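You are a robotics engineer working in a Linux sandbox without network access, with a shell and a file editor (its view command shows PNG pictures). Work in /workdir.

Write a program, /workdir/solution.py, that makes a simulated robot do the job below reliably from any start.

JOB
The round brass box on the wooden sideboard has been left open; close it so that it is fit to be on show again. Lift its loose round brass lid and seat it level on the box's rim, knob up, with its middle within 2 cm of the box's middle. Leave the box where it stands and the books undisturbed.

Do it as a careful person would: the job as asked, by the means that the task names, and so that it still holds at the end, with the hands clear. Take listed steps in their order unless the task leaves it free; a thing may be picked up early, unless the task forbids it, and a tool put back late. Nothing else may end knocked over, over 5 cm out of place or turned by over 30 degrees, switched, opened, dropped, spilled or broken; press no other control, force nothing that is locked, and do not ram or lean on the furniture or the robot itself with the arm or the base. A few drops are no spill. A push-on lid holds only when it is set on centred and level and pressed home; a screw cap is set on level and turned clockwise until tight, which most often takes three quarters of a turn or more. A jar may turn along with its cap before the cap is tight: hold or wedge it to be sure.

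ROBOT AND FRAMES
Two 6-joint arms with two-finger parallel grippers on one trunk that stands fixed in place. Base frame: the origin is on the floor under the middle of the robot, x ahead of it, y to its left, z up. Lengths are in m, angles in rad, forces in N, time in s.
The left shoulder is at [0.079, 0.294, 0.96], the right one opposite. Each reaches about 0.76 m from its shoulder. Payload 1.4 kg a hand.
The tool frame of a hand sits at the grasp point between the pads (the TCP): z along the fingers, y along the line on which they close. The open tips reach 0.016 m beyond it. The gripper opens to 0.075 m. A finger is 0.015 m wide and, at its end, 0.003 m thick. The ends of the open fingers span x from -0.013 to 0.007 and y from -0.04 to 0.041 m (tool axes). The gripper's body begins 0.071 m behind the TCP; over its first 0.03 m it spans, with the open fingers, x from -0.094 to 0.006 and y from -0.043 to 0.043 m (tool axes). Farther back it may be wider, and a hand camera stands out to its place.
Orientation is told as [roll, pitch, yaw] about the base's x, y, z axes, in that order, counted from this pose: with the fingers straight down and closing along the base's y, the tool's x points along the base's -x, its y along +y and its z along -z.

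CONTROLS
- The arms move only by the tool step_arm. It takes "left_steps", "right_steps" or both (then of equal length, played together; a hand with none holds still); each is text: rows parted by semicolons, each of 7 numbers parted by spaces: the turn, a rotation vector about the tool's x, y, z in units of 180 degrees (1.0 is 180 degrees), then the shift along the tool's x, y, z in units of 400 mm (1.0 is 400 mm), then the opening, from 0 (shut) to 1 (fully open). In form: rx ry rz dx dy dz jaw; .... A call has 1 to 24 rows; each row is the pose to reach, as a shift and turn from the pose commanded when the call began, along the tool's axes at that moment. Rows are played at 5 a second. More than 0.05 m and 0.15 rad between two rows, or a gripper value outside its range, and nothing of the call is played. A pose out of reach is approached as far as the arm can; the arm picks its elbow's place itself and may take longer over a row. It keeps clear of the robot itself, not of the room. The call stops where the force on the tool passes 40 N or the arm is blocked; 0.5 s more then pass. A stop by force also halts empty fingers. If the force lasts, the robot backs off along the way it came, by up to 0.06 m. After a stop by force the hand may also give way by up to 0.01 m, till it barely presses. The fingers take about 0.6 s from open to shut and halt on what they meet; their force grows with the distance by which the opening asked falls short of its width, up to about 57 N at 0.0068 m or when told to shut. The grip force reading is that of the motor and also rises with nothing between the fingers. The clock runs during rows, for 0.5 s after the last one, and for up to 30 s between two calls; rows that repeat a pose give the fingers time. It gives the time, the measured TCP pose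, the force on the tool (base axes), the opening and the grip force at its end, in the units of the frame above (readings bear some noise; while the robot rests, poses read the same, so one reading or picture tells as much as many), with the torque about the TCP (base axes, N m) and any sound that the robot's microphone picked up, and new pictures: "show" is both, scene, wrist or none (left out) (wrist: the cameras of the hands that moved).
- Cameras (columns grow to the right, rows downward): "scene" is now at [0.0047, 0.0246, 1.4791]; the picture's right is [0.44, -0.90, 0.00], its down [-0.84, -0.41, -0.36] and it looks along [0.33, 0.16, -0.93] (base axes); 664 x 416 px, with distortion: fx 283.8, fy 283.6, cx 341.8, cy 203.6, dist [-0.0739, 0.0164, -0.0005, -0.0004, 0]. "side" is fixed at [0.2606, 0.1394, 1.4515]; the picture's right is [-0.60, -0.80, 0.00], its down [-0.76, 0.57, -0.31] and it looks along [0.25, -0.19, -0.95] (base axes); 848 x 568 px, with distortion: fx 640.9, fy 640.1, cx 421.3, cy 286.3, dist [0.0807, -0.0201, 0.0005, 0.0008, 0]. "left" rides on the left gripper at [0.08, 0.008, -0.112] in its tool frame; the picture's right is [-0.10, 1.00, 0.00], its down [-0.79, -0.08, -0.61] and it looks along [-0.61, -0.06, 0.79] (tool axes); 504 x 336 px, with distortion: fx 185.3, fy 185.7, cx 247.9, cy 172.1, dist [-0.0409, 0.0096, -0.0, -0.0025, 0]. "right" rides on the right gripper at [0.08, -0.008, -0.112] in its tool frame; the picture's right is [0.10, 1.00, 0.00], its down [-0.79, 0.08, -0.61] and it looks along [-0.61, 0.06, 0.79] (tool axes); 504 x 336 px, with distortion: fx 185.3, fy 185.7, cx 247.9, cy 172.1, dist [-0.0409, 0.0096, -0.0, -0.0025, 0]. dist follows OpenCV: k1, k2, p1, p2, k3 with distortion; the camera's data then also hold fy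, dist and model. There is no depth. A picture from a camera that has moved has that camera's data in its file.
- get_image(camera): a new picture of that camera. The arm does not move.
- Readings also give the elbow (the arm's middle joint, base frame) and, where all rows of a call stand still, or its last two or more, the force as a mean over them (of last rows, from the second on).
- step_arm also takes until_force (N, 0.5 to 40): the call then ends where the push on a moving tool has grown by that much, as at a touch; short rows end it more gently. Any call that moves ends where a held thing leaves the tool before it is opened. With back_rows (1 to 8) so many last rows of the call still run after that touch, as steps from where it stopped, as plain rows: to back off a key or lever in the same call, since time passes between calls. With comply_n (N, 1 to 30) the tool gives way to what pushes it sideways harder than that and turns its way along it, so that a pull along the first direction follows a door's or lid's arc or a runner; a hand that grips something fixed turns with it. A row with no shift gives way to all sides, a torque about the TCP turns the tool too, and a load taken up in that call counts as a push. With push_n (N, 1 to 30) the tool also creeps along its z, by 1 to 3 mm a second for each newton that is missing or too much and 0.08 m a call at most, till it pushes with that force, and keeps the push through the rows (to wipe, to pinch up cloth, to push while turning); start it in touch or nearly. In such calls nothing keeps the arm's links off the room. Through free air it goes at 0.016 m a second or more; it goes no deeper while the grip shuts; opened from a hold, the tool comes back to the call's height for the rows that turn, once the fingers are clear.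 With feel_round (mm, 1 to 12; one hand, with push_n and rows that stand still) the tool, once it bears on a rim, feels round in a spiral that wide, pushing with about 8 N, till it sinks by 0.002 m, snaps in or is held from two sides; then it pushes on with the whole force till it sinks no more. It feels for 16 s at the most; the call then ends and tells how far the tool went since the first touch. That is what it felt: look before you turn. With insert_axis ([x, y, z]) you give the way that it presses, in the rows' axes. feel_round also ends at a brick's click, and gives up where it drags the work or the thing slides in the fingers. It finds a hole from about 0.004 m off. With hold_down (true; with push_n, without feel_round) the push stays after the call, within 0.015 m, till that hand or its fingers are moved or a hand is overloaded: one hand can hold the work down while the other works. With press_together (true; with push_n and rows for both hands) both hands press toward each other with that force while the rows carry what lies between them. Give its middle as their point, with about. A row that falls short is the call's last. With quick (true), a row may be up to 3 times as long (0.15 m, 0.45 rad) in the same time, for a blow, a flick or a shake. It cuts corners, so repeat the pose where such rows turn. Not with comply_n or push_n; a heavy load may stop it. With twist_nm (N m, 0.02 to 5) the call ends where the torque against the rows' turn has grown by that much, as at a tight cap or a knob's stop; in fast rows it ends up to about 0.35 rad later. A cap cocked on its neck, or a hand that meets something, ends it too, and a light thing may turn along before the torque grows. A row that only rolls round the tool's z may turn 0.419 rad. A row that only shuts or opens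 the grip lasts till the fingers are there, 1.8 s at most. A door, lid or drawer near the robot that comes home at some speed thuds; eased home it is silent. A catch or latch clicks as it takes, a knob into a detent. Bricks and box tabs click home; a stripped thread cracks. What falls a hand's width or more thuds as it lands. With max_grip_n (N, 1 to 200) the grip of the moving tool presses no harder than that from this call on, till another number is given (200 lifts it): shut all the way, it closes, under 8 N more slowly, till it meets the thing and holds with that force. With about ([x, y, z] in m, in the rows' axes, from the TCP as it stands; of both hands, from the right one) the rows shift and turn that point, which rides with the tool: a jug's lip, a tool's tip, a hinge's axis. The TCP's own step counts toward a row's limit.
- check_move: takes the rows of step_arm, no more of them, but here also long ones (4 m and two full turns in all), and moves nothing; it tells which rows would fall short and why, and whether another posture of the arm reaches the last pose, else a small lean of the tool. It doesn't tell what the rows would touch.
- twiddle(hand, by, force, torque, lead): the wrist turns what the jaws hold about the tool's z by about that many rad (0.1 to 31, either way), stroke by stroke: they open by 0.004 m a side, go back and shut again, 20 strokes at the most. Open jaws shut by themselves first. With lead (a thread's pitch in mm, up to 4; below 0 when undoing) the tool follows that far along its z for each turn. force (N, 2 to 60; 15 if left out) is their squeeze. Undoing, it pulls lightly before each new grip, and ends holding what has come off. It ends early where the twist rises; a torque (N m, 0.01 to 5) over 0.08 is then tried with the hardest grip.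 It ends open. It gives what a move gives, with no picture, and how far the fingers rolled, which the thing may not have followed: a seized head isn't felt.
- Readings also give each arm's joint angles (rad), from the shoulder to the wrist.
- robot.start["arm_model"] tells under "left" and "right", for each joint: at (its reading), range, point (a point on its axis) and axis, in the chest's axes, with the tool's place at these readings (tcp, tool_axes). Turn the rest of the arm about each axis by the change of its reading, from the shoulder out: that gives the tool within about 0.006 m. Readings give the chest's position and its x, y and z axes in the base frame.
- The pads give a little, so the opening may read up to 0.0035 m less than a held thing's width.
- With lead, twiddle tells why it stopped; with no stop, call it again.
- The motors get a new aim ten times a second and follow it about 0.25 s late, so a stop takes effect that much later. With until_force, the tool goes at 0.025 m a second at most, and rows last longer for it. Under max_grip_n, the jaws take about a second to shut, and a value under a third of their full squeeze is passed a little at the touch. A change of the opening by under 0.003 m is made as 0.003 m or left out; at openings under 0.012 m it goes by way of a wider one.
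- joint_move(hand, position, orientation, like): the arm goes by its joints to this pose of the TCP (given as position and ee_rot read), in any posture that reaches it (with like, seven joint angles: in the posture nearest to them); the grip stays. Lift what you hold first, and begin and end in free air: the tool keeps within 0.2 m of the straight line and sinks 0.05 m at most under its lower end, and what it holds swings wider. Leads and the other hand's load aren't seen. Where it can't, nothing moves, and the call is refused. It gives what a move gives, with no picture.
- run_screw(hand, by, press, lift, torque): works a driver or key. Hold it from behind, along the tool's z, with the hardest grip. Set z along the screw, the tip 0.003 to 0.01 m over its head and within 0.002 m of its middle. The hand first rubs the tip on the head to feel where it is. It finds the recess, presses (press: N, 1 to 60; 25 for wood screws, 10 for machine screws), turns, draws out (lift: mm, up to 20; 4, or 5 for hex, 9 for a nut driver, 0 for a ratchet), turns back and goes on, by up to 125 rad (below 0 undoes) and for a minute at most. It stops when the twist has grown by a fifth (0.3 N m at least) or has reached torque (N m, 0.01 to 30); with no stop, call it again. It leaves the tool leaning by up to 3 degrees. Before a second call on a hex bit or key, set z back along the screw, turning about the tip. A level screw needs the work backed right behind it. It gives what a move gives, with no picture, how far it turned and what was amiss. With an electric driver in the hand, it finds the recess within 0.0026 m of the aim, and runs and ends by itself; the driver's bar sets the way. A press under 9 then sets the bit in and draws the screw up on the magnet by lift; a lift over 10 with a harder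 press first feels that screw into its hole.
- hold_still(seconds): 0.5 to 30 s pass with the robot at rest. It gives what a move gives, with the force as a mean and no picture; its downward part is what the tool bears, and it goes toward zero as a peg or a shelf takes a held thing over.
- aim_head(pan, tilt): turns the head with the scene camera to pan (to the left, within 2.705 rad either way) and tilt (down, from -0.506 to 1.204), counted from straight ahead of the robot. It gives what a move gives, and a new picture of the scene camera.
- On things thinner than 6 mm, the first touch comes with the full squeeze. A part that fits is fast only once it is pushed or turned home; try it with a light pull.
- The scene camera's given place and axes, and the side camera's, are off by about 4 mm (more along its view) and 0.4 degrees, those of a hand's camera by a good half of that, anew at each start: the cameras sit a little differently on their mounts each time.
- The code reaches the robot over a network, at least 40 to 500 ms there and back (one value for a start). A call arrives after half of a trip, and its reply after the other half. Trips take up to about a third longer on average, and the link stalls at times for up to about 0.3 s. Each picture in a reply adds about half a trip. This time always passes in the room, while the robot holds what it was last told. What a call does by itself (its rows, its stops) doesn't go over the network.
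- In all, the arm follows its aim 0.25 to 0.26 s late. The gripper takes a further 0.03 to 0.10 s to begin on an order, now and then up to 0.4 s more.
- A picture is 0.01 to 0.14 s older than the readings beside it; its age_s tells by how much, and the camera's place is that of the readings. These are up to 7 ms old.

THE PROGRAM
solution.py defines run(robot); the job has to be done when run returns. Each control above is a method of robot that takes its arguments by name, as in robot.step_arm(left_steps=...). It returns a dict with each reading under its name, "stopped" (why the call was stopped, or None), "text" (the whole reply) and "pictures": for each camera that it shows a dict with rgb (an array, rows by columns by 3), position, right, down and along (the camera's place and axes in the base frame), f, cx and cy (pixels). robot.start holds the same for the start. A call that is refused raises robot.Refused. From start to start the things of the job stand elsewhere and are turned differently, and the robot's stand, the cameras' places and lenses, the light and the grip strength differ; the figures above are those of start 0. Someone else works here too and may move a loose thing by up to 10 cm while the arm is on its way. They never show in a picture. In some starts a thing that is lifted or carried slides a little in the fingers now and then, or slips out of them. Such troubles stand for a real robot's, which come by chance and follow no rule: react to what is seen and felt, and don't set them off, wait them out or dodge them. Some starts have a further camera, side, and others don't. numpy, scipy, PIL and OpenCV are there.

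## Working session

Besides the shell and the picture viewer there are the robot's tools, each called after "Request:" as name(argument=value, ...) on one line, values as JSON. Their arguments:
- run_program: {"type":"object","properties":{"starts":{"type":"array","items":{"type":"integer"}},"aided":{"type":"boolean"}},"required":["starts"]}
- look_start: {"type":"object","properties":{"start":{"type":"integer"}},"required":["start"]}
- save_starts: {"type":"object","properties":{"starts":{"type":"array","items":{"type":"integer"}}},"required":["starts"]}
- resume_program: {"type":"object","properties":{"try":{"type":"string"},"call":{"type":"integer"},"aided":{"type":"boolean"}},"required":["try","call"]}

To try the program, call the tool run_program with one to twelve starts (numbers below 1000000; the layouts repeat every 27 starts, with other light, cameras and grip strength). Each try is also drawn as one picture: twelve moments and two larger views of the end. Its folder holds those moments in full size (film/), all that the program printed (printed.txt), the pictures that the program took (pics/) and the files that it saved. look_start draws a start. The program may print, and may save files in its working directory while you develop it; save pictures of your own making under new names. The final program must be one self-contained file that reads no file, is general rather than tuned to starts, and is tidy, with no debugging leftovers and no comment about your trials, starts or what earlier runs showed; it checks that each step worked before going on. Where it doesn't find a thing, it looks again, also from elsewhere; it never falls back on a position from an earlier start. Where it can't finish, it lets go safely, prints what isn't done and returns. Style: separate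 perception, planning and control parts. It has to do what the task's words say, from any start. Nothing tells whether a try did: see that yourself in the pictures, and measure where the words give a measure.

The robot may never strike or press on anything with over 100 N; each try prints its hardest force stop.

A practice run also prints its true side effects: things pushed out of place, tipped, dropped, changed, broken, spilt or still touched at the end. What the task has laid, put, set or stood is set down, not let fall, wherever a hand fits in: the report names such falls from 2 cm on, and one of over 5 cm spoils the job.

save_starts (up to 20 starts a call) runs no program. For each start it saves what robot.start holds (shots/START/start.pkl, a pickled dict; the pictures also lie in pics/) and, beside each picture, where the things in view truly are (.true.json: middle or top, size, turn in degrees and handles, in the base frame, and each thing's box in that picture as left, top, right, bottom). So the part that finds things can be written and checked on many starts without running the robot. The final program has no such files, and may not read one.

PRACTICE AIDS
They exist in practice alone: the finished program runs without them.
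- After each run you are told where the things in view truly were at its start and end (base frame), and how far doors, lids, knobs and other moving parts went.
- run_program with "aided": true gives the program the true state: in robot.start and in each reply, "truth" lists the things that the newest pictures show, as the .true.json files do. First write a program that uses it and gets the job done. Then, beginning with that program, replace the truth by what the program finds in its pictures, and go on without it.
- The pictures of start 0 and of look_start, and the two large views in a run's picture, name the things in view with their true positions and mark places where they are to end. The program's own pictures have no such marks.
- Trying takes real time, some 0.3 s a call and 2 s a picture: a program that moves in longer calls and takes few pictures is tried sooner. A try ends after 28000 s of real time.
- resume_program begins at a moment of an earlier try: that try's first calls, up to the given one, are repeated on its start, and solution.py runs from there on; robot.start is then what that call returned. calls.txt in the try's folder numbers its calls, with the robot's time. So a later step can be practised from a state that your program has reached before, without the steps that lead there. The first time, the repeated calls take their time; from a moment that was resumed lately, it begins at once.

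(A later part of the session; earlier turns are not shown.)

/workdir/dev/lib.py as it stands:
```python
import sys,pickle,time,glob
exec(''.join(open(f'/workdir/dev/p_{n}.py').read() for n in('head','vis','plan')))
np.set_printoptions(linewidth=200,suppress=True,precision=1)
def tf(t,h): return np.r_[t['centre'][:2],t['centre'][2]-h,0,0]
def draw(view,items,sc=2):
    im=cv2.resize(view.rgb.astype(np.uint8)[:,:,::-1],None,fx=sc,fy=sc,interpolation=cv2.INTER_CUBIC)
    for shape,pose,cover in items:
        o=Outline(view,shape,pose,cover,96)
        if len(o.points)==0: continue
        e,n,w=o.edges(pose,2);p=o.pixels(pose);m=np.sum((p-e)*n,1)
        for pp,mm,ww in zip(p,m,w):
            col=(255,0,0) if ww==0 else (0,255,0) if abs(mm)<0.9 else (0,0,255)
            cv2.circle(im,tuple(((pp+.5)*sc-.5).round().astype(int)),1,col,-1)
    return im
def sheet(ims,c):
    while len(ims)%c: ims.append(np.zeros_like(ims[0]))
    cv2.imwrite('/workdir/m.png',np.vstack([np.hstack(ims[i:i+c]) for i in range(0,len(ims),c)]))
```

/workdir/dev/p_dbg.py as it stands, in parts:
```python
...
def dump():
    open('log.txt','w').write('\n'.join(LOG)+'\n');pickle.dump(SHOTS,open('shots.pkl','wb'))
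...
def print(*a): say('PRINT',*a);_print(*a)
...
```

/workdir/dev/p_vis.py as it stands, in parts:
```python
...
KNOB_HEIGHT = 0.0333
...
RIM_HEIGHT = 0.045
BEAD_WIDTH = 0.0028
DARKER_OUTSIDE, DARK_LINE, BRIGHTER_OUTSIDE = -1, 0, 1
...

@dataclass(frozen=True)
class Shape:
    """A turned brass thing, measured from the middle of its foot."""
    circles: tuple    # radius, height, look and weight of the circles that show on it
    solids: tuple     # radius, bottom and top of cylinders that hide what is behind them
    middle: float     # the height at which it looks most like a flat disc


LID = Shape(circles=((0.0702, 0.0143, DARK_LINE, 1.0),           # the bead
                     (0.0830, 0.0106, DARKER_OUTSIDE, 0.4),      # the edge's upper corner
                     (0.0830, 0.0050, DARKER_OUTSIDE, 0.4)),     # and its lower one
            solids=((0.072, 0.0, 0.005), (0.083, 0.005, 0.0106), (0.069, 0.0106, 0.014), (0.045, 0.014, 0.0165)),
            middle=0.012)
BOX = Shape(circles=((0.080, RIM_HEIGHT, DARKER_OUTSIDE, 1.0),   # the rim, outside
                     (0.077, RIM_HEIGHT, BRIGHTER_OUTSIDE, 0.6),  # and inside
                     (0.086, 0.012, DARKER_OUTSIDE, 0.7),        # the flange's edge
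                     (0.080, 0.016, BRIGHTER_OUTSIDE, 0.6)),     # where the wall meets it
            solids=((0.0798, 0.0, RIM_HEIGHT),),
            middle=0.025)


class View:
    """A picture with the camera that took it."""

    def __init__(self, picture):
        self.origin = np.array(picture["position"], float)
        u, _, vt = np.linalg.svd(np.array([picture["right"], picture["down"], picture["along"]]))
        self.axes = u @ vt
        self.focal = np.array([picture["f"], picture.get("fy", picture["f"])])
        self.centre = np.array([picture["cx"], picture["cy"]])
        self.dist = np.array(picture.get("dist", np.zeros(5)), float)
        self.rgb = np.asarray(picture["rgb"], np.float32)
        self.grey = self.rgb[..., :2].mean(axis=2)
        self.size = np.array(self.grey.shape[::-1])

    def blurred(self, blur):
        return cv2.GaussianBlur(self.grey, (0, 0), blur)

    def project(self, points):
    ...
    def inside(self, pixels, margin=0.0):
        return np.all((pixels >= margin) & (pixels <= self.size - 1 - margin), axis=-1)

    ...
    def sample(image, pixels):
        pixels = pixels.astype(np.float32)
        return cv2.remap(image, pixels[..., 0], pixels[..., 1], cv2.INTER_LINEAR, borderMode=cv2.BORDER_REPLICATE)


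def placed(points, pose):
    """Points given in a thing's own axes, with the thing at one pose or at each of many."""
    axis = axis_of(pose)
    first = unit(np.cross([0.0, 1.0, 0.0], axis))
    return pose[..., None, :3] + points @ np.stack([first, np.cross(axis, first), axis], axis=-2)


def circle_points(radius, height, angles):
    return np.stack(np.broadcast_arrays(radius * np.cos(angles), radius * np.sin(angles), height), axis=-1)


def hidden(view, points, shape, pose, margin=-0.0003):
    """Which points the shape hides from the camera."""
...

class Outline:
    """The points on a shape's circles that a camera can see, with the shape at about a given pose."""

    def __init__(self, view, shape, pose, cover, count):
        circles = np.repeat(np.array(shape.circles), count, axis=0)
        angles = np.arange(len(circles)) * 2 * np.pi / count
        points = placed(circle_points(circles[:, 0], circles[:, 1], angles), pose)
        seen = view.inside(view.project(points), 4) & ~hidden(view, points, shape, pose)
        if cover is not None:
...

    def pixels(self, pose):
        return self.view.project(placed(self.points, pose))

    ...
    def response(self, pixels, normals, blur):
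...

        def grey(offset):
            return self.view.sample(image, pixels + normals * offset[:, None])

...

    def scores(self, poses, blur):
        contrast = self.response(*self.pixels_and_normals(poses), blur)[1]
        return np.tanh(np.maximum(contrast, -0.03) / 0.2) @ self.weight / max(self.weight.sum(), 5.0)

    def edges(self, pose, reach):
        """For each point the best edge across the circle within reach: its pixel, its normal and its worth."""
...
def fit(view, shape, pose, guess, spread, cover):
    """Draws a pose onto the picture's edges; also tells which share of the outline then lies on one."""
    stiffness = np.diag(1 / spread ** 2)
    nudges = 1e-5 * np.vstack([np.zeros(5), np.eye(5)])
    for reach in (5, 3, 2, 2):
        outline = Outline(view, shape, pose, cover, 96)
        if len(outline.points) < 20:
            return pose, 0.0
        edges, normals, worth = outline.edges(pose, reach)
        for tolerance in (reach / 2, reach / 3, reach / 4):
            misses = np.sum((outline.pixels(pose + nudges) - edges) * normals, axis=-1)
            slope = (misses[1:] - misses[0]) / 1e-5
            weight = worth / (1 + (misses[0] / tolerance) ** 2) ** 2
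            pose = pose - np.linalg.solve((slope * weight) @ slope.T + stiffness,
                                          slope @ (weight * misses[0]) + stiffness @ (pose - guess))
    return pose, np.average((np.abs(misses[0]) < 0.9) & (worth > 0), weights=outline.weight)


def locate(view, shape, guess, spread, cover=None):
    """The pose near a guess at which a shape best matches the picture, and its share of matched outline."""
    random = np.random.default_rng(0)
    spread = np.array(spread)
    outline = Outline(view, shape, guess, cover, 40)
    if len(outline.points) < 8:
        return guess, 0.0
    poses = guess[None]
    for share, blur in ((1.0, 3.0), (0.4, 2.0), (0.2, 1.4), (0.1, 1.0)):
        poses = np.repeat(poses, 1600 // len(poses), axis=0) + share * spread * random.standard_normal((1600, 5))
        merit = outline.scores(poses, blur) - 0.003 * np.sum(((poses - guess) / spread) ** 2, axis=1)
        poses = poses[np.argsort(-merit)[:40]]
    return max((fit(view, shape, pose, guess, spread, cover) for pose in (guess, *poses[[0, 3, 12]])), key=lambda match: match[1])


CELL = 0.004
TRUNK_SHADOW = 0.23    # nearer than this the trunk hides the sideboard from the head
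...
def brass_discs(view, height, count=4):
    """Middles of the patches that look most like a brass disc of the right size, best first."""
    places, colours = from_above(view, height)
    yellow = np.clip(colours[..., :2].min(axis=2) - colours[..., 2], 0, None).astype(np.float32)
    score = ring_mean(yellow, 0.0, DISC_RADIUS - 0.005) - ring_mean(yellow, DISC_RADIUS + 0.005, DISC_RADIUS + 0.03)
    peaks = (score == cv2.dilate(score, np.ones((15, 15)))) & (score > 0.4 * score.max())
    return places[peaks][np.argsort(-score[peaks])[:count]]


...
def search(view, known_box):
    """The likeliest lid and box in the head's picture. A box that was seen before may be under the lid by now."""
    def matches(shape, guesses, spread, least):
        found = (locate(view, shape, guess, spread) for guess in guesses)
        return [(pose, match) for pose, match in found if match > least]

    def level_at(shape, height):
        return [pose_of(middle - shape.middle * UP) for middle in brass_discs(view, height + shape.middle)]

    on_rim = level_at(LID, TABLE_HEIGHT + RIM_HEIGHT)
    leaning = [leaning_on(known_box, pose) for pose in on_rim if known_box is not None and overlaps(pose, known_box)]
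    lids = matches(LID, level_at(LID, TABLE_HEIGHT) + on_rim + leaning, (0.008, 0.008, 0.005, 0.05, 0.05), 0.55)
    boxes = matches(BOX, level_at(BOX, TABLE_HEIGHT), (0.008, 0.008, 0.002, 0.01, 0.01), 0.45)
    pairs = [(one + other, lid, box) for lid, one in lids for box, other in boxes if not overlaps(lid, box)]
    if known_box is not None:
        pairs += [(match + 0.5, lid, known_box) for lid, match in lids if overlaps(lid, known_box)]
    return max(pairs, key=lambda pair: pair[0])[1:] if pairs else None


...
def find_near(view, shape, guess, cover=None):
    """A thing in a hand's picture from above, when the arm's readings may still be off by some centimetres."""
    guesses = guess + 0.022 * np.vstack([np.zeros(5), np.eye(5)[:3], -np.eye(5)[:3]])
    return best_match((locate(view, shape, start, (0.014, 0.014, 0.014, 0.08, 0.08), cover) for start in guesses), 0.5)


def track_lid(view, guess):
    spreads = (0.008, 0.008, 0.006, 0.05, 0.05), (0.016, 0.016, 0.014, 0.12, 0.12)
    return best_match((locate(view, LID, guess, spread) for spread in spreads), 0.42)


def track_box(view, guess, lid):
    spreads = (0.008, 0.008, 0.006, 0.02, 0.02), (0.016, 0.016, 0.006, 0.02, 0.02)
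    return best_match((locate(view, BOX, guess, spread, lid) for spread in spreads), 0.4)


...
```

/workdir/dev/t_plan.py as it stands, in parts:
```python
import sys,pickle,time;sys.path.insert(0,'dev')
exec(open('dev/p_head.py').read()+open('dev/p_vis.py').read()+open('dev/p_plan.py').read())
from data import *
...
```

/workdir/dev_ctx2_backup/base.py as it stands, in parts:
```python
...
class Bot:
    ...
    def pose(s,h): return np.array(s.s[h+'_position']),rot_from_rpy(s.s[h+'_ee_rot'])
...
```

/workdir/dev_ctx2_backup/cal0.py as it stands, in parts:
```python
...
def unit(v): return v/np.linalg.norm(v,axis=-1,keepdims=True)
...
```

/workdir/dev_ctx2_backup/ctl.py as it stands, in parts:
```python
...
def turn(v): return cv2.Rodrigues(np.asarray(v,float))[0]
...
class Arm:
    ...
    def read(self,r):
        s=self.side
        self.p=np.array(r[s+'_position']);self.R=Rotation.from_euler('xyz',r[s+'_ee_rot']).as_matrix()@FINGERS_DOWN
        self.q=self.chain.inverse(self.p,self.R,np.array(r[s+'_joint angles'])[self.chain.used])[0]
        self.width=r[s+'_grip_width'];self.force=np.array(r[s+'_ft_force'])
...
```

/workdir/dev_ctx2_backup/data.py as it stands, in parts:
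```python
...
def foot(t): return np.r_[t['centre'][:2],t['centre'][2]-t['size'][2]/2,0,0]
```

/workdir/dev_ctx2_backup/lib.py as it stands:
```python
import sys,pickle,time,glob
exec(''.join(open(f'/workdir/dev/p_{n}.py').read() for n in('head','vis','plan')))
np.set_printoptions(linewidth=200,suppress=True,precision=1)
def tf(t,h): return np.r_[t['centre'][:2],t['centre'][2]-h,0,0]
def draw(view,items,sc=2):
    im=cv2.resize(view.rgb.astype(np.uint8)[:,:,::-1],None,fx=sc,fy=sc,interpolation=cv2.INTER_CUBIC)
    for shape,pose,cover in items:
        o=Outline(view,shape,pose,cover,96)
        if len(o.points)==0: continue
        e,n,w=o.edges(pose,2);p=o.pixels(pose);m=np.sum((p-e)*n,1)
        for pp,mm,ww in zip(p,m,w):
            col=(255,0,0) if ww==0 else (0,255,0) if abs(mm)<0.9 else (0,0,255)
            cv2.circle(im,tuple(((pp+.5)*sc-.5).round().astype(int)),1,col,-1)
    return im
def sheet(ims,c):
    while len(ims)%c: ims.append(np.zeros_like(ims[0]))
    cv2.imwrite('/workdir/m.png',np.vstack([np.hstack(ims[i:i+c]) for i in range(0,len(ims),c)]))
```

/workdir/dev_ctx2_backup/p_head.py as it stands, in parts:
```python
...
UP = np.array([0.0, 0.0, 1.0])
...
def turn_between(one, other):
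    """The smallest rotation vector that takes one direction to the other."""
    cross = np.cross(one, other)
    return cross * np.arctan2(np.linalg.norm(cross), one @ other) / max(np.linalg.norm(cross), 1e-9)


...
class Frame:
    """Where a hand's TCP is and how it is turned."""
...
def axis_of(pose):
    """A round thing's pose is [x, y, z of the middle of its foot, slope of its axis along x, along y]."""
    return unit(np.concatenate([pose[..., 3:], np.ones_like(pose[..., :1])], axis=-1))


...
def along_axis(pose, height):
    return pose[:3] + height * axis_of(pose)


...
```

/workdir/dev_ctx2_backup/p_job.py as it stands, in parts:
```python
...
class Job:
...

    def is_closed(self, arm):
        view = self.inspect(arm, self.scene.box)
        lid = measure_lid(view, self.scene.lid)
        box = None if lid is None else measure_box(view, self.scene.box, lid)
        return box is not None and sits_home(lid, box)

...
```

View /workdir/m.png

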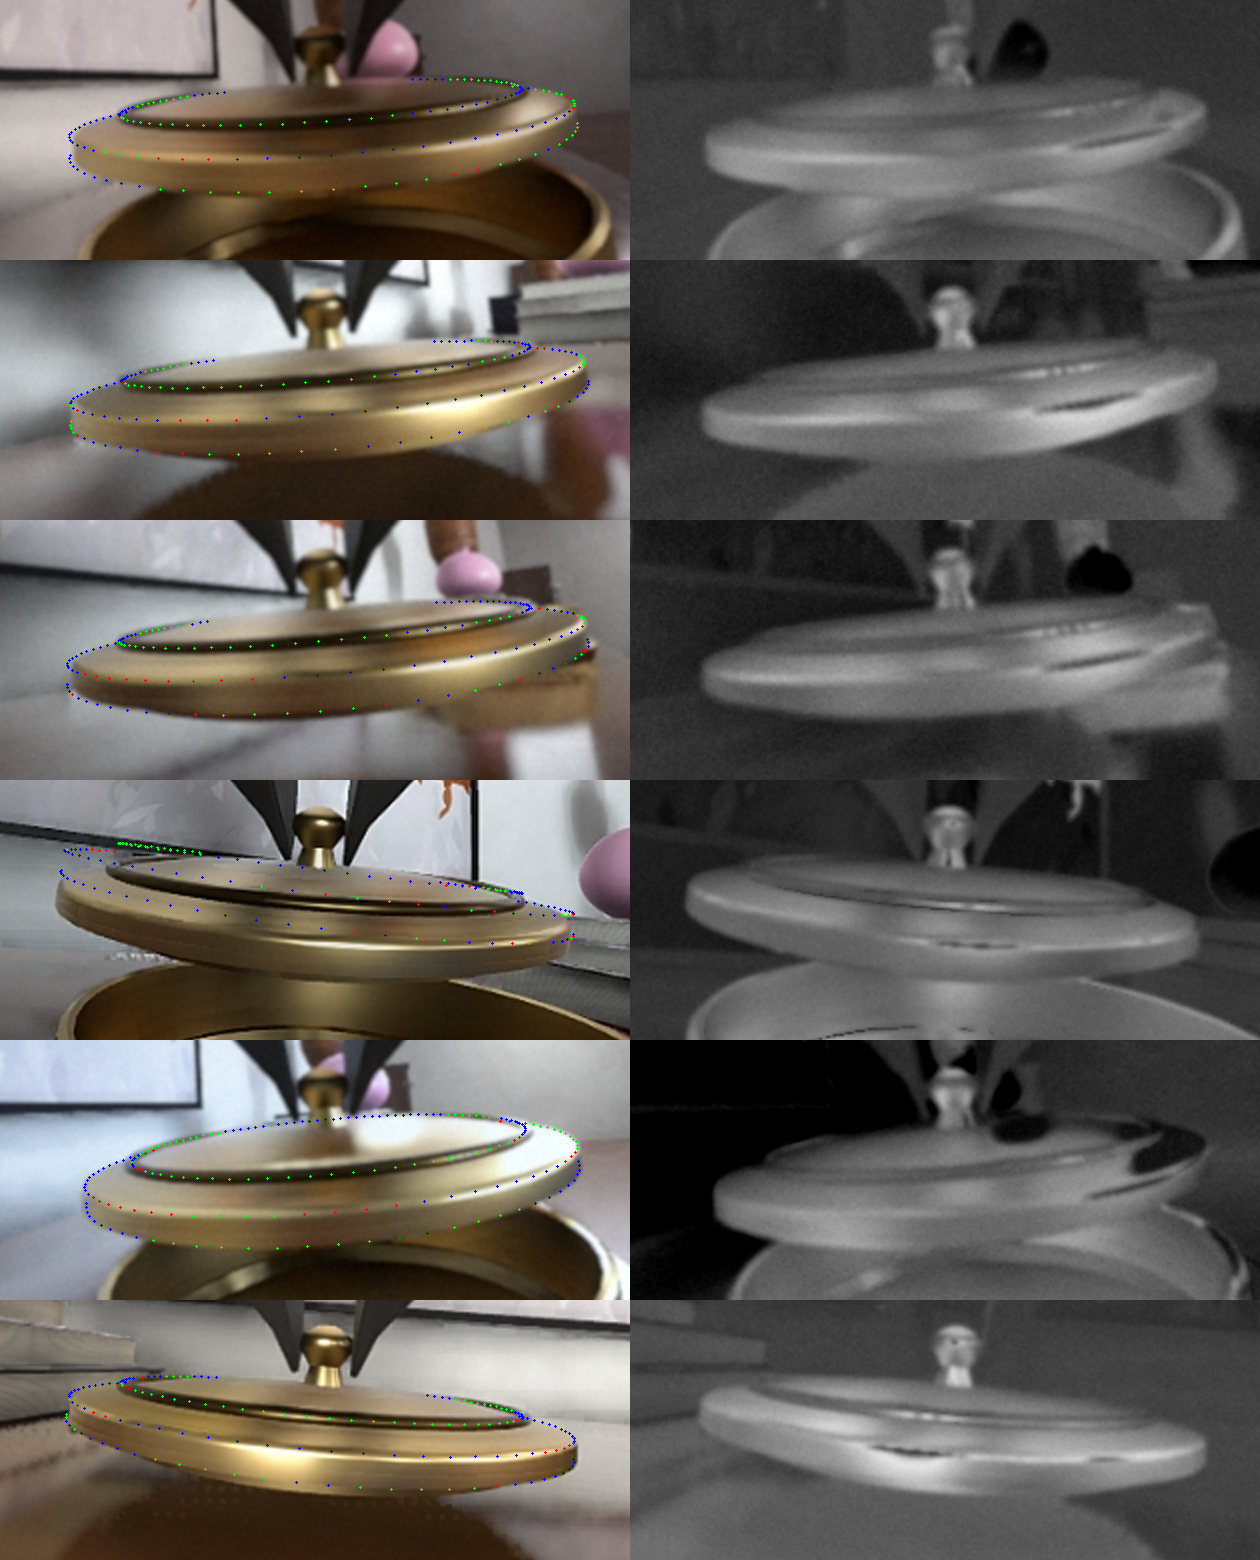

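```bash
cd /workdir; cp -r dev dev_ctx4_start; python - <<'EOF'
import re
s=open('dev/p_vis.py').read()
a=s.index('@dataclass(frozen=True)\nclass Shape');b=s.index('class View:')
s=s[:a]+'''@dataclass(frozen=True)
class Shape:
    """A turned brass thing, measured from the middle of its foot."""
    circles: tuple    # radius, height, look and weight of the circles that show on it
    wall: tuple       # radius, bottom and top of the cylinder whose two sides show against the background
    solids: tuple     # the same of cylinders that hide what is behind them
    middle: float     # the height at which it looks most like a flat disc


LID = Shape(circles=((0.0702, 0.0143, DARK_LINE, 1.0),           # the bead
                     (0.0830, 0.0106, DARKER_OUTSIDE, 0.4),      # the edge's upper corner
                     (0.0830, 0.0050, DARKER_OUTSIDE, 0.6)),     # and its lower one
            wall=(0.083, 0.005, 0.0106),
            solids=((0.072, 0.0, 0.005), (0.083, 0.005, 0.0106), (0.069, 0.0106, 0.014), (0.045, 0.014, 0.0165)),
            middle=0.012)
BOX = Shape(circles=((0.080, RIM_HEIGHT, DARKER_OUTSIDE, 1.0),   # the rim, outside
                     (0.077, RIM_HEIGHT, BRIGHTER_OUTSIDE, 0.6),  # and inside
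                     (0.086, 0.012, DARKER_OUTSIDE, 0.7),        # the flange's edge
                     (0.080, 0.016, BRIGHTER_OUTSIDE, 0.6)),     # where the wall meets it
            wall=(0.080, 0.016, RIM_HEIGHT),
            solids=((0.0798, 0.0, RIM_HEIGHT),),
            middle=0.025)


'''+s[b:]
s=s.replace('''        self.grey = self.rgb[..., :2].mean(axis=2)
        self.size = np.array(self.grey.shape[::-1])

    def blurred(self, blur):
        return cv2.GaussianBlur(self.grey, (0, 0), blur)
''','''        self.size = np.array(self.rgb.shape[1::-1])
        self._blurred = {}

    def blurred(self, blur):
        """The picture's brightness and yellowness."""
        if blur not in self._blurred:
            self._blurred[blur] = np.dstack([cv2.GaussianBlur(self.rgb[..., :2].mean(axis=2), (0, 0), blur),
                                             cv2.GaussianBlur(yellowness(self.rgb), (0, 0), max(blur, 1.0))])
        return self._blurred[blur]
''')
s=s.replace('''class View:''','''def yellowness(colours):
    return colours[..., :2].min(axis=-1) - colours[..., 2]


class View:''')
s=s.replace('''def placed(points, pose):
    """Points given in a thing's own axes, with the thing at one pose or at each of many."""
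    axis = axis_of(pose)
    first = unit(np.cross([0.0, 1.0, 0.0], axis))
    return pose[..., None, :3] + points @ np.stack([first, np.cross(axis, first), axis], axis=-2)
''','''def axes_of(pose):
    axis = axis_of(pose)
    first = unit(np.cross([0.0, 1.0, 0.0], axis))
    return np.stack([first, np.cross(axis, first), axis], axis=-2)


def placed(points, pose):
    """Points given in a thing's own axes, with the thing at one pose or at each of many."""
    return pose[..., None, :3] + points @ axes_of(pose)
''')
a=s.index('class Outline:');b=s.index('    def pixels(self, pose):')
s=s[:a]+'''def circle_marks(shape, count):
    """Points round a shape's circles: place, step to the next one, look and weight."""
    radius, height, look, weight = np.repeat(np.array(shape.circles), count, axis=0).T
    angles = np.arange(len(radius)) * 2 * np.pi / count
    return circle_points(radius, height, angles), circle_points(radius * 2 * np.pi / count, 0.0, angles + np.pi / 2), look, weight


def wall_marks(shape, camera, count):
    """The same for the two lines along which a camera, placed in the shape's axes, grazes its wall."""
    radius, bottom, top = shape.wall
    side = np.repeat([1.0, -1.0], count)
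    heights = bottom + (top - bottom) * np.tile(np.arange(count) + 0.5, 2) / count
    angles = np.arctan2(camera[1], camera[0]) + side * np.arccos(radius / max(np.hypot(*camera[:2]), radius))
    return circle_points(radius, heights, angles), np.outer(side, UP) * (top - bottom) / count, DARKER_OUTSIDE * side ** 2, WALLW * side ** 2

WALLW=3.0;LENP=0.5;YK=2.0;YF=4
class Outline:
    """The points on a shape's edges that a camera can see, with the shape at about a given pose."""

    def __init__(self, view, shape, pose, cover, count):
        camera = axes_of(pose) @ (view.origin - pose[:3])
        points, steps, look, weight = map(np.concatenate, zip(circle_marks(shape, count), wall_marks(shape, camera, count // 20)))
        places = placed(points, pose)
        seen = view.inside(view.project(places), 4) & ~hidden(view, places, shape, pose)
        if cover is not None:
            seen &= ~hidden(view, places, LID, cover, margin=0.0006)
        self.view, self.points, self.look = view, points[seen], look[seen]
        self.neighbours = self.points + 0.1 * steps[seen]
        lengths = np.linalg.norm(view.project(placed(self.neighbours, pose)) - self.pixels(pose), axis=1) ** LENP
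        self.weight = weight[seen] * lengths * len(lengths) / max(lengths.sum(), 1e-9)
        self.bead_width = BEAD_WIDTH * view.focal[0] / ((places[seen] - view.origin) @ view.axes[2])

'''+s[b:]
a=s.index('        def grey(offset):');b=s.index('    def scores(')
s=s[:a]+'''        def shades(offset):
            return np.moveaxis(self.view.sample(image, pixels + normals * offset[:, None]), -1, 0)

        (inner, inner_yellow), (outer, outer_yellow) = shades(-gap), shades(gap)
        core = sum(shades(share * self.bead_width)[0] for share in (-1 / 3, 0, 1 / 3)) / 3
        darker = np.minimum(inner, outer)
        step = np.maximum(self.look * (outer - inner), YK * self.look * (outer_yellow - inner_yellow) - YF)
        return np.where(line, (inner + outer) / 2 - core, step), np.where(line, (darker - core) / (core + 30), step / (darker + 30))

'''+s[b:]
s=s.replace('''    stiffness = np.diag(1 / spread ** 2)
''','''    stiffness = np.linalg.inv(spread.T @ spread)
''')
a=s.index('def locate(');b=s.index('CELL = 0.004')
s=s[:a]+'''def spread_of(flat, upright, slope, pivot=0.0):
    """The ways in which a pose may be off, a row each: it shifts, and it leans about a point at some height."""
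    spread = np.diag([flat, flat, upright, slope, slope])
    spread[[3, 4], [0, 1]] = -pivot * slope
    return spread


def locate(view, shape, guess, spread, cover=None):
    """The pose near a guess at which a shape best matches the picture, and its share of matched outline."""
    def strain(poses):
        return np.sum(((poses - guess) @ np.linalg.inv(spread)) ** 2, axis=-1)

    random = np.random.default_rng(0)
    outline = Outline(view, shape, guess, cover, 40)
    if len(outline.points) < 8:
        return guess, 0.0
    poses = guess[None]
    for share, blur in ((1.0, 3.0), (0.4, 2.0), (0.2, 1.4), (0.1, 1.0)):
        poses = np.repeat(poses, 1600 // len(poses), axis=0) + share * random.standard_normal((1600, 5)) @ spread
        poses = poses[np.argsort(0.003 * strain(poses) - outline.scores(poses, blur))[:40]]
    return max((fit(view, shape, pose, guess, spread, cover) for pose in (guess, *poses[[0, 3, 12]])),
               key=lambda match: match[1] - 0.003 * strain(match[0]))


'''+s[b:]
s=s.replace("yellow = np.clip(colours[..., :2].min(axis=2) - colours[..., 2], 0, None).astype(np.float32)","yellow = np.clip(yellowness(colours), 0, None).astype(np.float32)")
s=s.replace("(0.008, 0.008, 0.005, 0.05, 0.05)","spread_of(0.008, 0.005, 0.05)").replace("(0.008, 0.008, 0.002, 0.01, 0.01)","spread_of(0.008, 0.002, 0.01)").replace("(0.014, 0.014, 0.014, 0.08, 0.08)","spread_of(0.014, 0.014, 0.08)")
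s=s.replace("(0.008, 0.008, 0.006, 0.05, 0.05), (0.016, 0.016, 0.014, 0.12, 0.12)","spread_of(0.008, 0.006, 0.05), spread_of(0.016, 0.014, 0.12)").replace("(0.008, 0.008, 0.006, 0.02, 0.02), (0.016, 0.016, 0.006, 0.02, 0.02)","spread_of(0.008, 0.006, 0.02), spread_of(0.016, 0.006, 0.02)")
open('dev/p_vis.py','w').write(s)
EOF
cat > dev/t_edge.py <<'EOF'
from lib import *
import lib
REF=pickle.load(open('dev/ref.pkl','rb'))
CASES={'014_start11':[4,5,11,24,25,32,33],'014_start6':[7,8,9,14,20,21,26],'014_start5':[4,11,12,25],'014_start25':[13,19,25,26],'013_start19':[2],'013_start25':[3,7,15,16],'013_start0':[3,5],'014_start9':[6,13]}
for kv in sys.argv[1:]:
    if '=' in kv: exec(kv,lib.__dict__)
rng=np.random.default_rng(1);ims=[];R=[]
for run,idx in CASES.items():
    S=pickle.load(open(f'runs/{run}/shots.pkl','rb'))
    for i in idx:
        v=View(S[i]['pic']);g=REF[run,i];H=Frame(*S[i]['hand'])
        p,m=locate(v,LID,g,spread_of(.004,.004,.06,KNOB_HEIGHT));wrong=0;ok=0;sc=[]
        for k in range(6):
            q,mm=locate(v,LID,p+rng.standard_normal(5)@spread_of(.008,.008,.05,KNOB_HEIGHT),spread_of(.012,.012,.08,KNOB_HEIGHT))
            d=np.linalg.norm(along_axis(q,KNOB_HEIGHT)-along_axis(p,KNOB_HEIGHT))
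            if d>.004: wrong=max(wrong,mm)
            else: ok+=1;sc.append(np.r_[(q-p)[:3]*1e3,np.degrees(q-p)[3:]])
        R.append((m,wrong,ok))
        if 'v' in sys.argv: print(run,i,'m%.2f wrong %.2f ok %d'%R[-1],'knob',H.rotation.T@(along_axis(p,KNOB_HEIGHT)-H.position)*1e3,'dsl',np.degrees(p-g)[3:],'scatter',np.abs(sc).max(0) if sc else '')
        ims.append(np.ascontiguousarray(cv2.rotate(draw(v,[(LID,p,None)]),cv2.ROTATE_180)[320:550,220:800]))
R=np.array(R);print('mean m %.3f min %.2f; wrong max %.2f; ok %.2f'%(R[:,0].mean(),R[:,0].min(),R[:,1].max(),R[:,2].mean()/6));sheet(ims[:24],3)
EOF
time python dev/t_edge.py v
```

```text
014_start11 4 m0.46 wrong 0.00 ok 6 knob [-2.3  3.3 10.3] dsl [-0.  -0.1] scatter [0.4 0.3 0.2 0.1 0.1]
014_start11 5 m0.59 wrong 0.43 ok 4 knob [-5.1  0.8  9.9] dsl [0.  0.1] scatter [0.2 0.1 0.  0.  0. ]
014_start11 11 m0.47 wrong 0.44 ok 0 knob [-7.3 -0.6 11.2] dsl [-0.1 -0. ] scatter 
014_start11 24 m0.58 wrong 0.00 ok 6 knob [-4.6  0.8  9.6] dsl [-0.2  0. ] scatter [0.  0.1 0.  0.  0. ]
014_start11 25 m0.58 wrong 0.37 ok 5 knob [-4.8  1.5  9.2] dsl [-0.1  0.2] scatter [0.1 0.  0.  0.  0. ]
014_start11 32 m0.55 wrong 0.00 ok 6 knob [-4.8  0.9  8.5] dsl [-0.2  0.2] scatter [2.5 0.1 0.2 0.  0.3]
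014_start11 33 m0.52 wrong 0.30 ok 5 knob [-5.3  1.2  8.3] dsl [0.1 0.1] scatter [0.1 0.1 0.  0.  0. ]
014_start6 7 m0.57 wrong 0.43 ok 2 knob [-0.3  0.4 10.7] dsl [-0.1 -0.1] scatter [0. 0. 0. 0. 0.]
014_start6 8 m0.59 wrong 0.41 ok 4 knob [-3.5 -0.5  9.2] dsl [ 0. -0.] scatter [0. 0. 0. 0. 0.]
014_start6 9 m0.53 wrong 0.46 ok 3 knob [-3.  -1.   9.8] dsl [-0.1  0. ] scatter [0.6 0.2 1.3 1.  0.3]
014_start6 14 m0.59 wrong 0.43 ok 3 knob [-3.2  1.8  8.6] dsl [-0.1 -0.1] scatter [0. 0. 0. 0. 0.]
014_start6 20 m0.63 wrong 0.00 ok 6 knob [-3.2  0.1  8.3] dsl [ 0.  -0.2] scatter [0.  0.1 0.  0.  0. ]
014_start6 21 m0.66 wrong 0.34 ok 5 knob [1.7 1.2 9.1] dsl [-3.8  1.3] scatter [0.8 1.  1.  0.7 1. ]
014_start6 26 m0.61 wrong 0.40 ok 3 knob [-3.7  1.5  9.9] dsl [-0.1 -0.1] scatter [0.1 0.  0.  0.  0. ]
014_start5 4 m0.68 wrong 0.00 ok 6 knob [-4.9  1.8 10.1] dsl [-0.1 -0. ] scatter [1.  0.8 0.  0.2 0.1]
014_start5 11 m0.60 wrong 0.00 ok 6 knob [-4.4 -1.1  9.5] dsl [ 0.3 -0.4] scatter [0. 0. 0. 0. 0.]
014_start5 12 m0.55 wrong 0.00 ok 6 knob [-3.8 -0.9  9.3] dsl [ 0.1 -0.2] scatter [0.1 0.  0.  0.  0. ]
014_start5 25 m0.56 wrong 0.00 ok 6 knob [-4.2 -1.1  9.1] dsl [ 0.3 -0.1] scatter [0.1 0.  0.  0.  0. ]
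014_start25 13 m0.63 wrong 0.43 ok 3 knob [-4.1 -1.2  9.1] dsl [-0.1  0.2] scatter [0. 0. 0. 0. 0.]
014_start25 19 m0.63 wrong 0.00 ok 6 knob [-2.9 -1.1  8.3] dsl [ 0.1 -0.2] scatter [3.6 0.  0.7 0.1 0.7]
014_start25 25 m0.65 wrong 0.40 ok 5 knob [-3.1 -1.2  7.6] dsl [-0.2 -0.1] scatter [0. 0. 0. 0. 0.]
014_start25 26 m0.62 wrong 0.00 ok 6 knob [-6.3 -1.6  9.3] dsl [-0.1 -0.1] scatter [0. 0. 0. 0. 0.]
013_start19 2 m0.58 wrong 0.48 ok 4 knob [-4.1  1.6  9.8] dsl [ 0. -0.] scatter [0.1 0.1 0.  0.  0. ]
013_start25 3 m0.76 wrong 0.00 ok 6 knob [13.8  5.1 30.1] dsl [0.3 0.7] scatter [0.1 0.  0.  0.  0. ]
013_start25 7 m0.74 wrong 0.00 ok 6 knob [16.2  7.2 29.7] dsl [0.5 0.6] scatter [0.1 0.  0.  0.  0. ]
013_start25 15 m0.75 wrong 0.00 ok 6 knob [14.4  5.3 31.2] dsl [0.1 0.1] scatter [0. 0. 0. 0. 0.]
013_start25 16 m0.56 wrong 0.00 ok 6 knob [0.7 4.9 7.6] dsl [0.1 0.1] scatter [1.4 0.2 0.2 0.3 0.1]
013_start0 3 m0.72 wrong 0.00 ok 6 knob [-3.6 -1.7  5.4] dsl [-0.   0.1] scatter [0.1 0.2 0.1 0.2 0. ]
013_start0 5 m0.77 wrong 0.00 ok 6 knob [-3.  -0.4  5.4] dsl [ 0.1 -0.1] scatter [0. 0. 0. 0. 0.]
014_start9 6 m0.79 wrong 0.00 ok 6 knob [-3.3  1.   5.7] dsl [0.1 0. ] scatter [0. 0. 0. 0. 0.]
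014_start9 13 m0.66 wrong 0.00 ok 6 knob [-2.  -0.6  3.3] dsl [0.2 0.1] scatter [0. 0. 0. 0. 0.]
mean m 0.619 min 0.46; wrong max 0.48; ok 0.83
real	0m37.172s
user	0m36.179s
sys	0m3.683s
```

View /workdir/m.png

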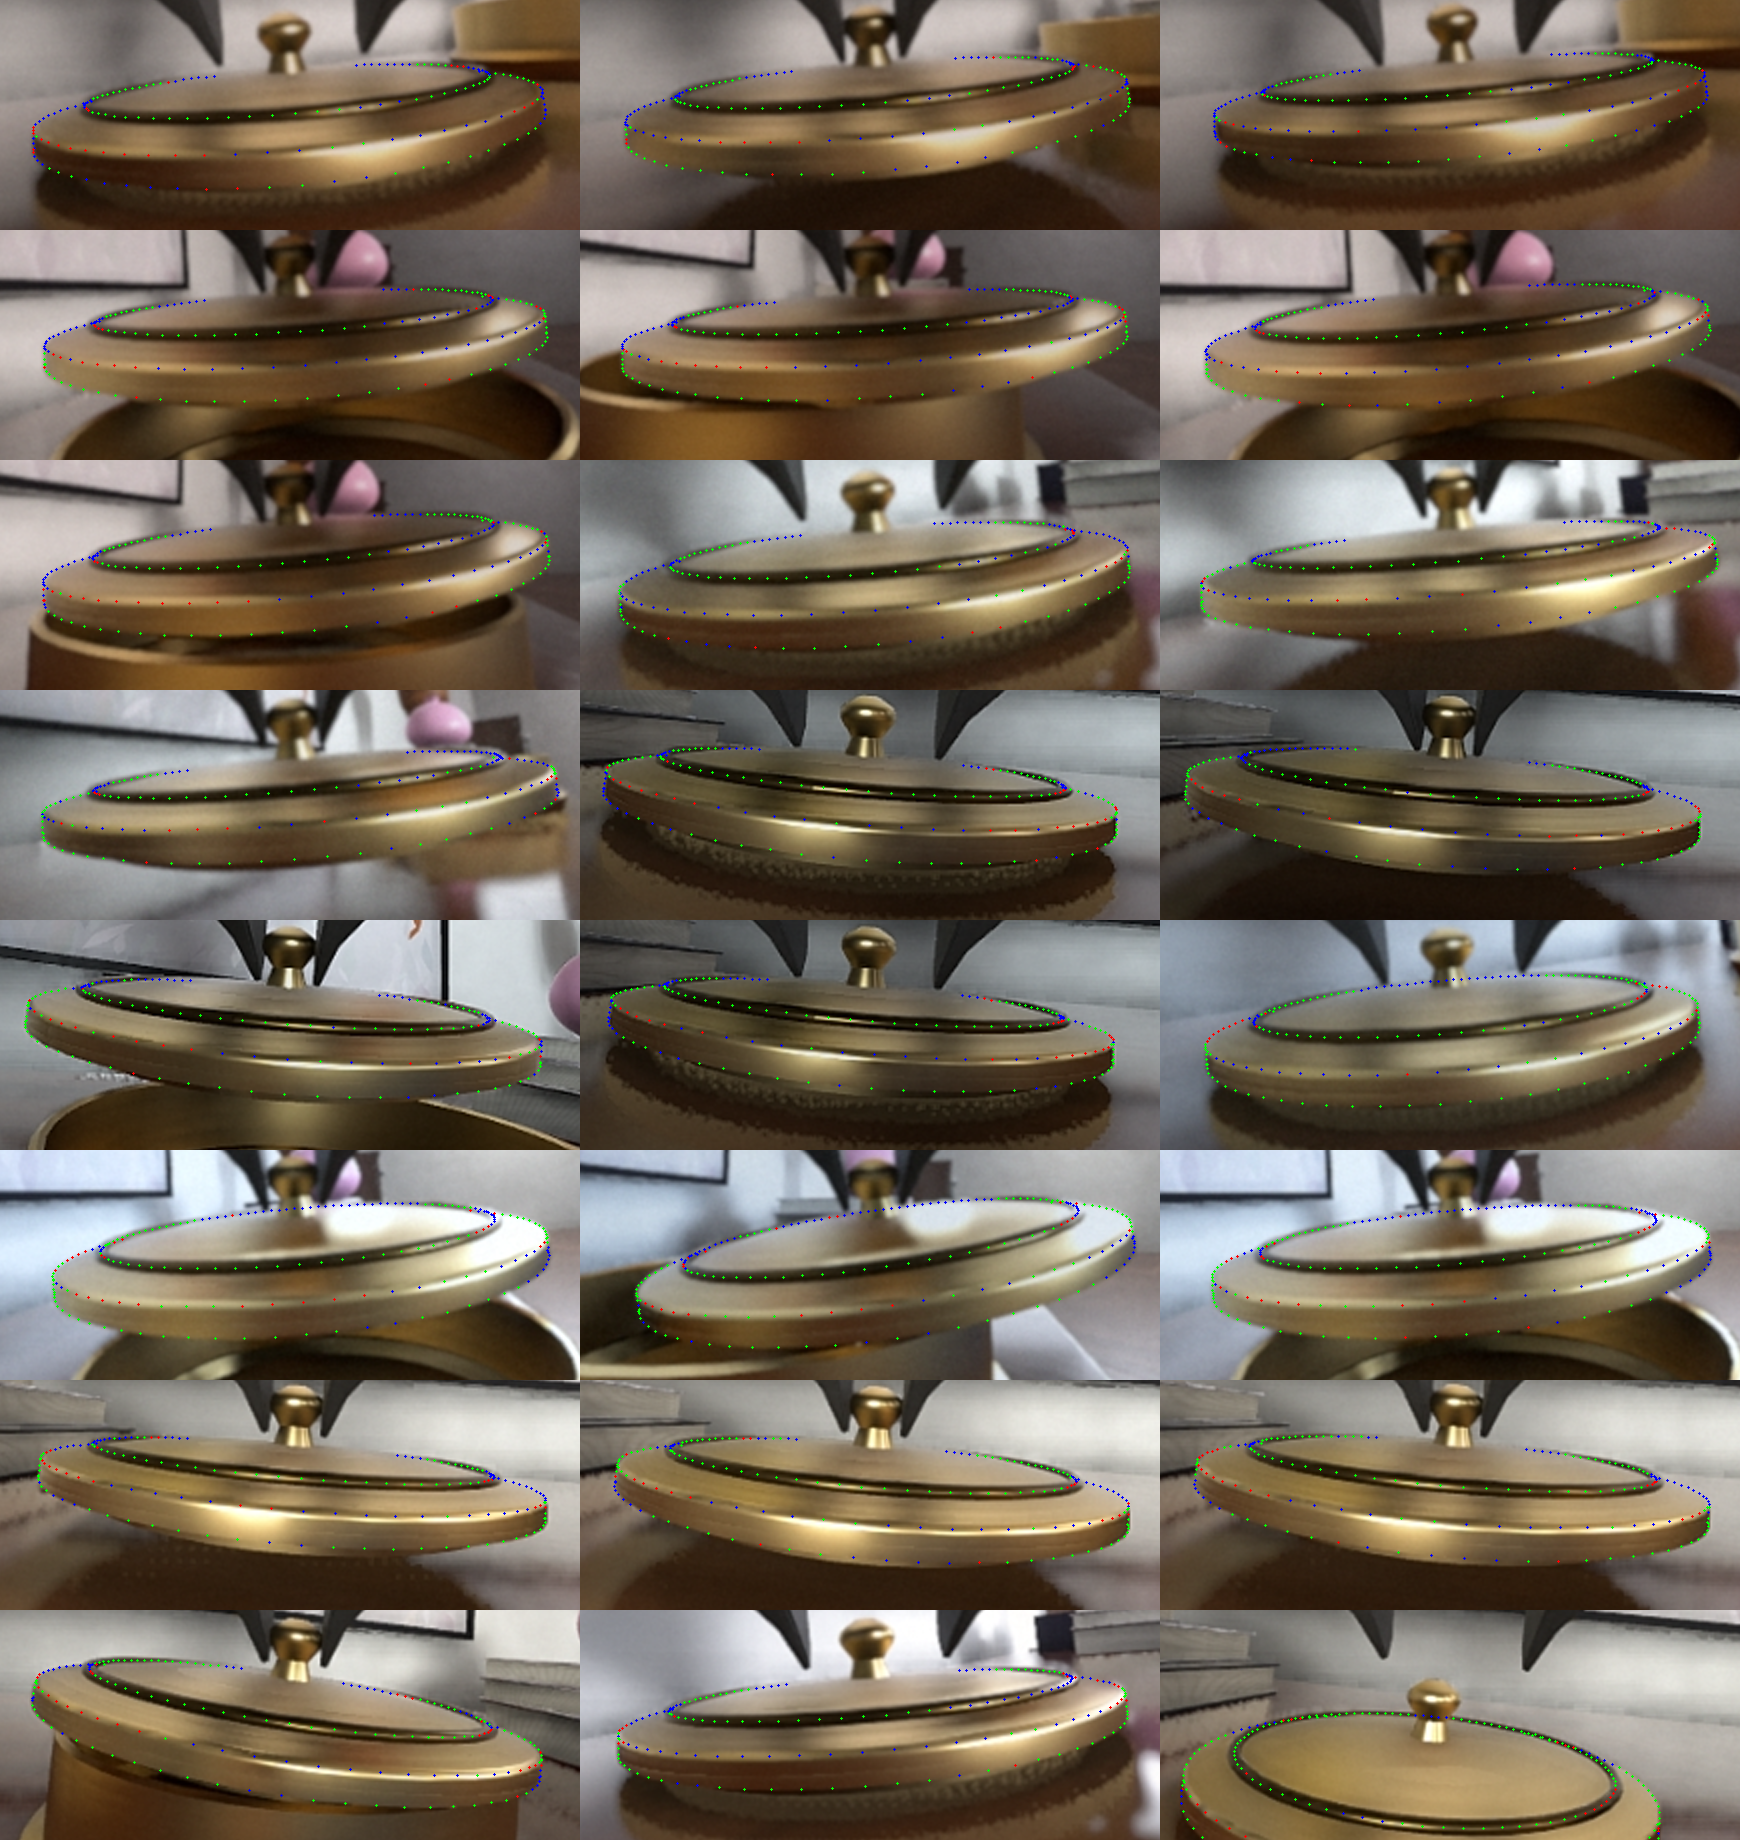

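```bash
cd /workdir; cat > dev/t_res.py <<'EOF'
from lib import *
import lib
REF=pickle.load(open('dev/ref.pkl','rb'))
from scipy.optimize import least_squares
D=[]
for run in sorted({k[0] for k in REF}):
    S=pickle.load(open(f'runs/{run}/shots.pkl','rb'))
    for (r,i),g in REF.items():
        if r!=run or 'is_closed' in S[i]['tag']: continue
        v=View(S[i]['pic'])
        p,m=locate(v,LID,g,spread_of(.003,.003,.04,KNOB_HEIGHT))
        if m<0.45: print('drop',r,i,m);continue
        REF[r,i]=p
        o=Outline(v,LID,p,None,96);e,n,w=o.edges(p,2.5);miss=np.sum((e-o.pixels(p))*n,1)
        cam=axes_of(p)@(v.origin-p[:3]);el=np.degrees(np.arctan2(cam[2]-.014,np.hypot(*cam[:2])))
        ang=np.degrees(np.abs((np.arctan2(o.points[:,1],o.points[:,0])-np.arctan2(cam[1],cam[0])+np.pi)%(2*np.pi)-np.pi))
        kind=np.where(o.look==0,0,np.where(np.abs(o.points[:,2]-.0106)<1e-5,1,np.where(np.abs(o.points[:,2]-.005)<1e-5,2,3)))
        D.append(np.c_[kind,np.full(len(w),el),ang,miss,w>0])
D=np.vstack(D);pickle.dump(REF,open('dev/ref2.pkl','wb'))
for lo,hi in((0,9),(9,15),(15,30),(30,90)):
    print('elev',lo,hi)
    for k,name in enumerate(('bead','upper','lower','wall')):
        row=[]
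        for a in range(0,180,20):
            d=D[(D[:,0]==k)&(D[:,1]>=lo)&(D[:,1]<hi)&(D[:,2]>=a)&(D[:,2]<a+20)]
            row.append('%5.2f/%3.0f%%'%(np.median(d[d[:,4]>0,3]),100*np.mean((d[:,4]>0)&(np.abs(d[:,3])<.9))) if (d[:,4]>0).sum()>10 else ' '*10)
        print('  %-6s'%name,' '.join(row))
EOF
time python dev/t_res.py
```

```text
drop 013_start21 4 0.06415777187142087
drop 014_start11 4 0.4440828816108708
elev 0 9
  bead   -0.16/ 88%  0.12/ 92%  0.74/ 50% -0.22/ 20% -0.07/ 82%  0.20/ 85%  0.59/ 23%  1.10/  2%           
  upper   0.44/ 19%  1.53/  4%  0.54/ 37% -0.56/ 45% -0.28/ 26% -0.93/ 50%                                 
  lower   0.00/ 67%  0.04/ 79% -0.09/ 67%                                                                  
  wall                         -0.17/ 61%                                                                  
elev 9 15
  bead   -0.27/ 79%  0.08/ 95%  0.39/ 74% -0.12/ 92% -0.11/ 94%  0.03/100%  0.07/100%  0.04/100%  0.08/ 56%
  upper   1.64/ 12%  1.16/ 28%  0.38/ 85% -0.11/ 80% -0.03/ 53% -1.71/  5% -0.77/ 59% -0.48/100%           
  lower  -0.11/100%  0.15/100%  0.32/ 71% -0.60/ 53%                                                       
  wall                         -0.58/ 57% -0.71/ 61%                                                       
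elev 15 30
  bead   -0.28/ 45%  0.06/ 71%  0.10/ 78%  0.01/ 95% -0.05/100% -0.12/100% -0.03/ 95%  0.09/ 94%  0.13/ 47%
  upper   0.30/ 58%  0.27/ 66%  0.00/ 85%  0.10/ 99%  0.13/ 98%  0.21/ 90% -0.52/ 29% -1.86/ 20% -1.50/ 21%
  lower  -0.16/ 83%  0.20/ 87% -0.15/ 58% -0.25/ 69%                                                       
  wall                         -0.07/ 93% -0.27/ 73%                                                       
elev 30 90
  bead   -0.02/ 83% -0.01/ 81%  0.02/ 85% -0.04/ 99% -0.03/ 99% -0.08/ 99% -0.12/ 87% -0.12/ 52% -0.18/ 46%
  upper   0.13/ 87%  0.17/ 84%  0.09/ 93%  0.14/ 99%  0.13/ 98%  0.10/ 99%  0.18/ 87%  0.30/ 63%  0.30/ 60%
  lower  -0.13/ 55% -0.13/ 36% -1.05/ 38% -0.12/ 88%                                                       
  wall                         -0.08/ 95%  0.13/ 99%                                                       
real	0m24.695s
user	0m24.164s
sys	0m1.967s
```

```bash
cd /workdir; cp dev/ref2.pkl dev/ref.pkl; cat > dev/t_rel.py <<'EOF'
from lib import *
import lib
REF=pickle.load(open('dev/ref.pkl','rb'))
for kv in sys.argv[1:]:
    if '=' in kv: exec(kv,lib.__dict__)
from lib import *
rng=np.random.default_rng(1);R=[];SC=[];M=[];ims=[]
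for run in sorted({k[0] for k in REF}):
    S=pickle.load(open(f'runs/{run}/shots.pkl','rb'))
    for (r,i),g in REF.items():
        s=S[i]
        if r!=run or not('watch' in s['tag'] or 'aim' in s['tag']) or r=='013_start21': continue
        v=View(s['pic']);H=Frame(*s['hand']);cam=axes_of(g)@(v.origin-g[:3]);el=np.degrees(np.arctan2(cam[2]-.014,np.hypot(*cam[:2])))
        off=tf(s['lid'],.0205)-tf(s['box'],.0225);hover=np.hypot(*off[:2])<.06 and 'watch' in s['tag']
        if el>10 and not hover: continue
        ps=[locate(v,LID,g+rng.standard_normal(5)@spread_of(.002,.002,.015,KNOB_HEIGHT),spread_of(.004,.004,.05,KNOB_HEIGHT)) for k in range(4)]
        P=np.array([p for p,m in ps]);p=np.median(P,0);sc=np.abs(P-p).max(0);SC.append(np.r_[np.linalg.norm(sc[:2])*1e3,np.degrees(sc[3:]).max()]);M+=[m for _,m in ps]
        if hover:
            bg=[f[1] for f in s['fits'] if 'box' in f[0]]
            bg=bg[0] if bg else np.r_[p[:3]-off[:3],p[3:]]
            b,bm=locate(v,BOX,bg,spread_of(.008,.006,.02),p)
            Rr=turn(turn_between(axis_of(b),UP));e=(Rr@(along_axis(p,.0205)-along_axis(b,.0225))-(np.array(s['lid']['centre'])-s['box']['centre']))*1e3
            o=unit((b[:3]-v.origin)*[1,1,0]);e=np.array([e@o,e@np.cross(UP,o),e[2]]);R.append(np.r_[e,bm])
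            if 'v' in sys.argv: print(run,i,'el %.0f m%.2f bm%.2f'%(el,ps[0][1],bm),'err',e,'slant %.1f true %d'%(np.degrees(np.linalg.norm(turn_between(axis_of(p),axis_of(b)))),s['lid']['tilt']),'scatter',SC[-1])
            ims.append(np.ascontiguousarray(cv2.rotate(draw(v,[(LID,p,None),(BOX,b,p)]),cv2.ROTATE_180)[320:,200:820]))
R=np.array(R);SC=np.array(SC);np.set_printoptions(precision=2)
print('rel mean',R[:,:3].mean(0),'sd',R[:,:3].std(0),'max',np.abs(R[:,:3]).max(0),'box m mean %.2f min %.2f'%(R[:,3].mean(),R[:,3].min()),'| scatter mean',SC.mean(0),'max',SC.max(0),'lid m mean %.2f min %.2f'%(np.mean(M),np.min(M)));sheet(ims[-15:],3)
EOF
time python dev/t_rel.py v
```

```text
012_start22 4 el 32 m0.75 bm0.69 err [ 0.6  0.6 -1.7] slant 2.7 true 2 scatter [0. 0.]
012_start22 5 el 32 m0.78 bm0.69 err [ 0.8 -0.1 -1.3] slant 3.4 true 3 scatter [0. 0.]
012_start22 6 el 32 m0.77 bm0.68 err [ 0.6  0.5 -0.8] slant 4.5 true 4 scatter [0. 0.]
012_start22 7 el 32 m0.75 bm0.70 err [ 1.1  0.3 -1.6] slant 5.8 true 5 scatter [0. 0.]
012_start22 8 el 32 m0.74 bm0.68 err [ 0.2  0.1 -0.9] slant 7.3 true 7 scatter [0. 0.]
012_start22 14 el 34 m0.76 bm0.68 err [ 0.5  0.2 -1.4] slant 4.8 true 4 scatter [0. 0.]
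012_start22 15 el 34 m0.78 bm0.73 err [ 0.5  0.1 -1.3] slant 6.5 true 6 scatter [0. 0.]Traceback (most recent call last):
  File "/workdir/dev/t_rel.py", line 11, in <module>
    s=S[i]
      ~^^^
IndexError: list index out of range

real	0m3.856s
user	0m3.846s
sys	0m0.426s
```

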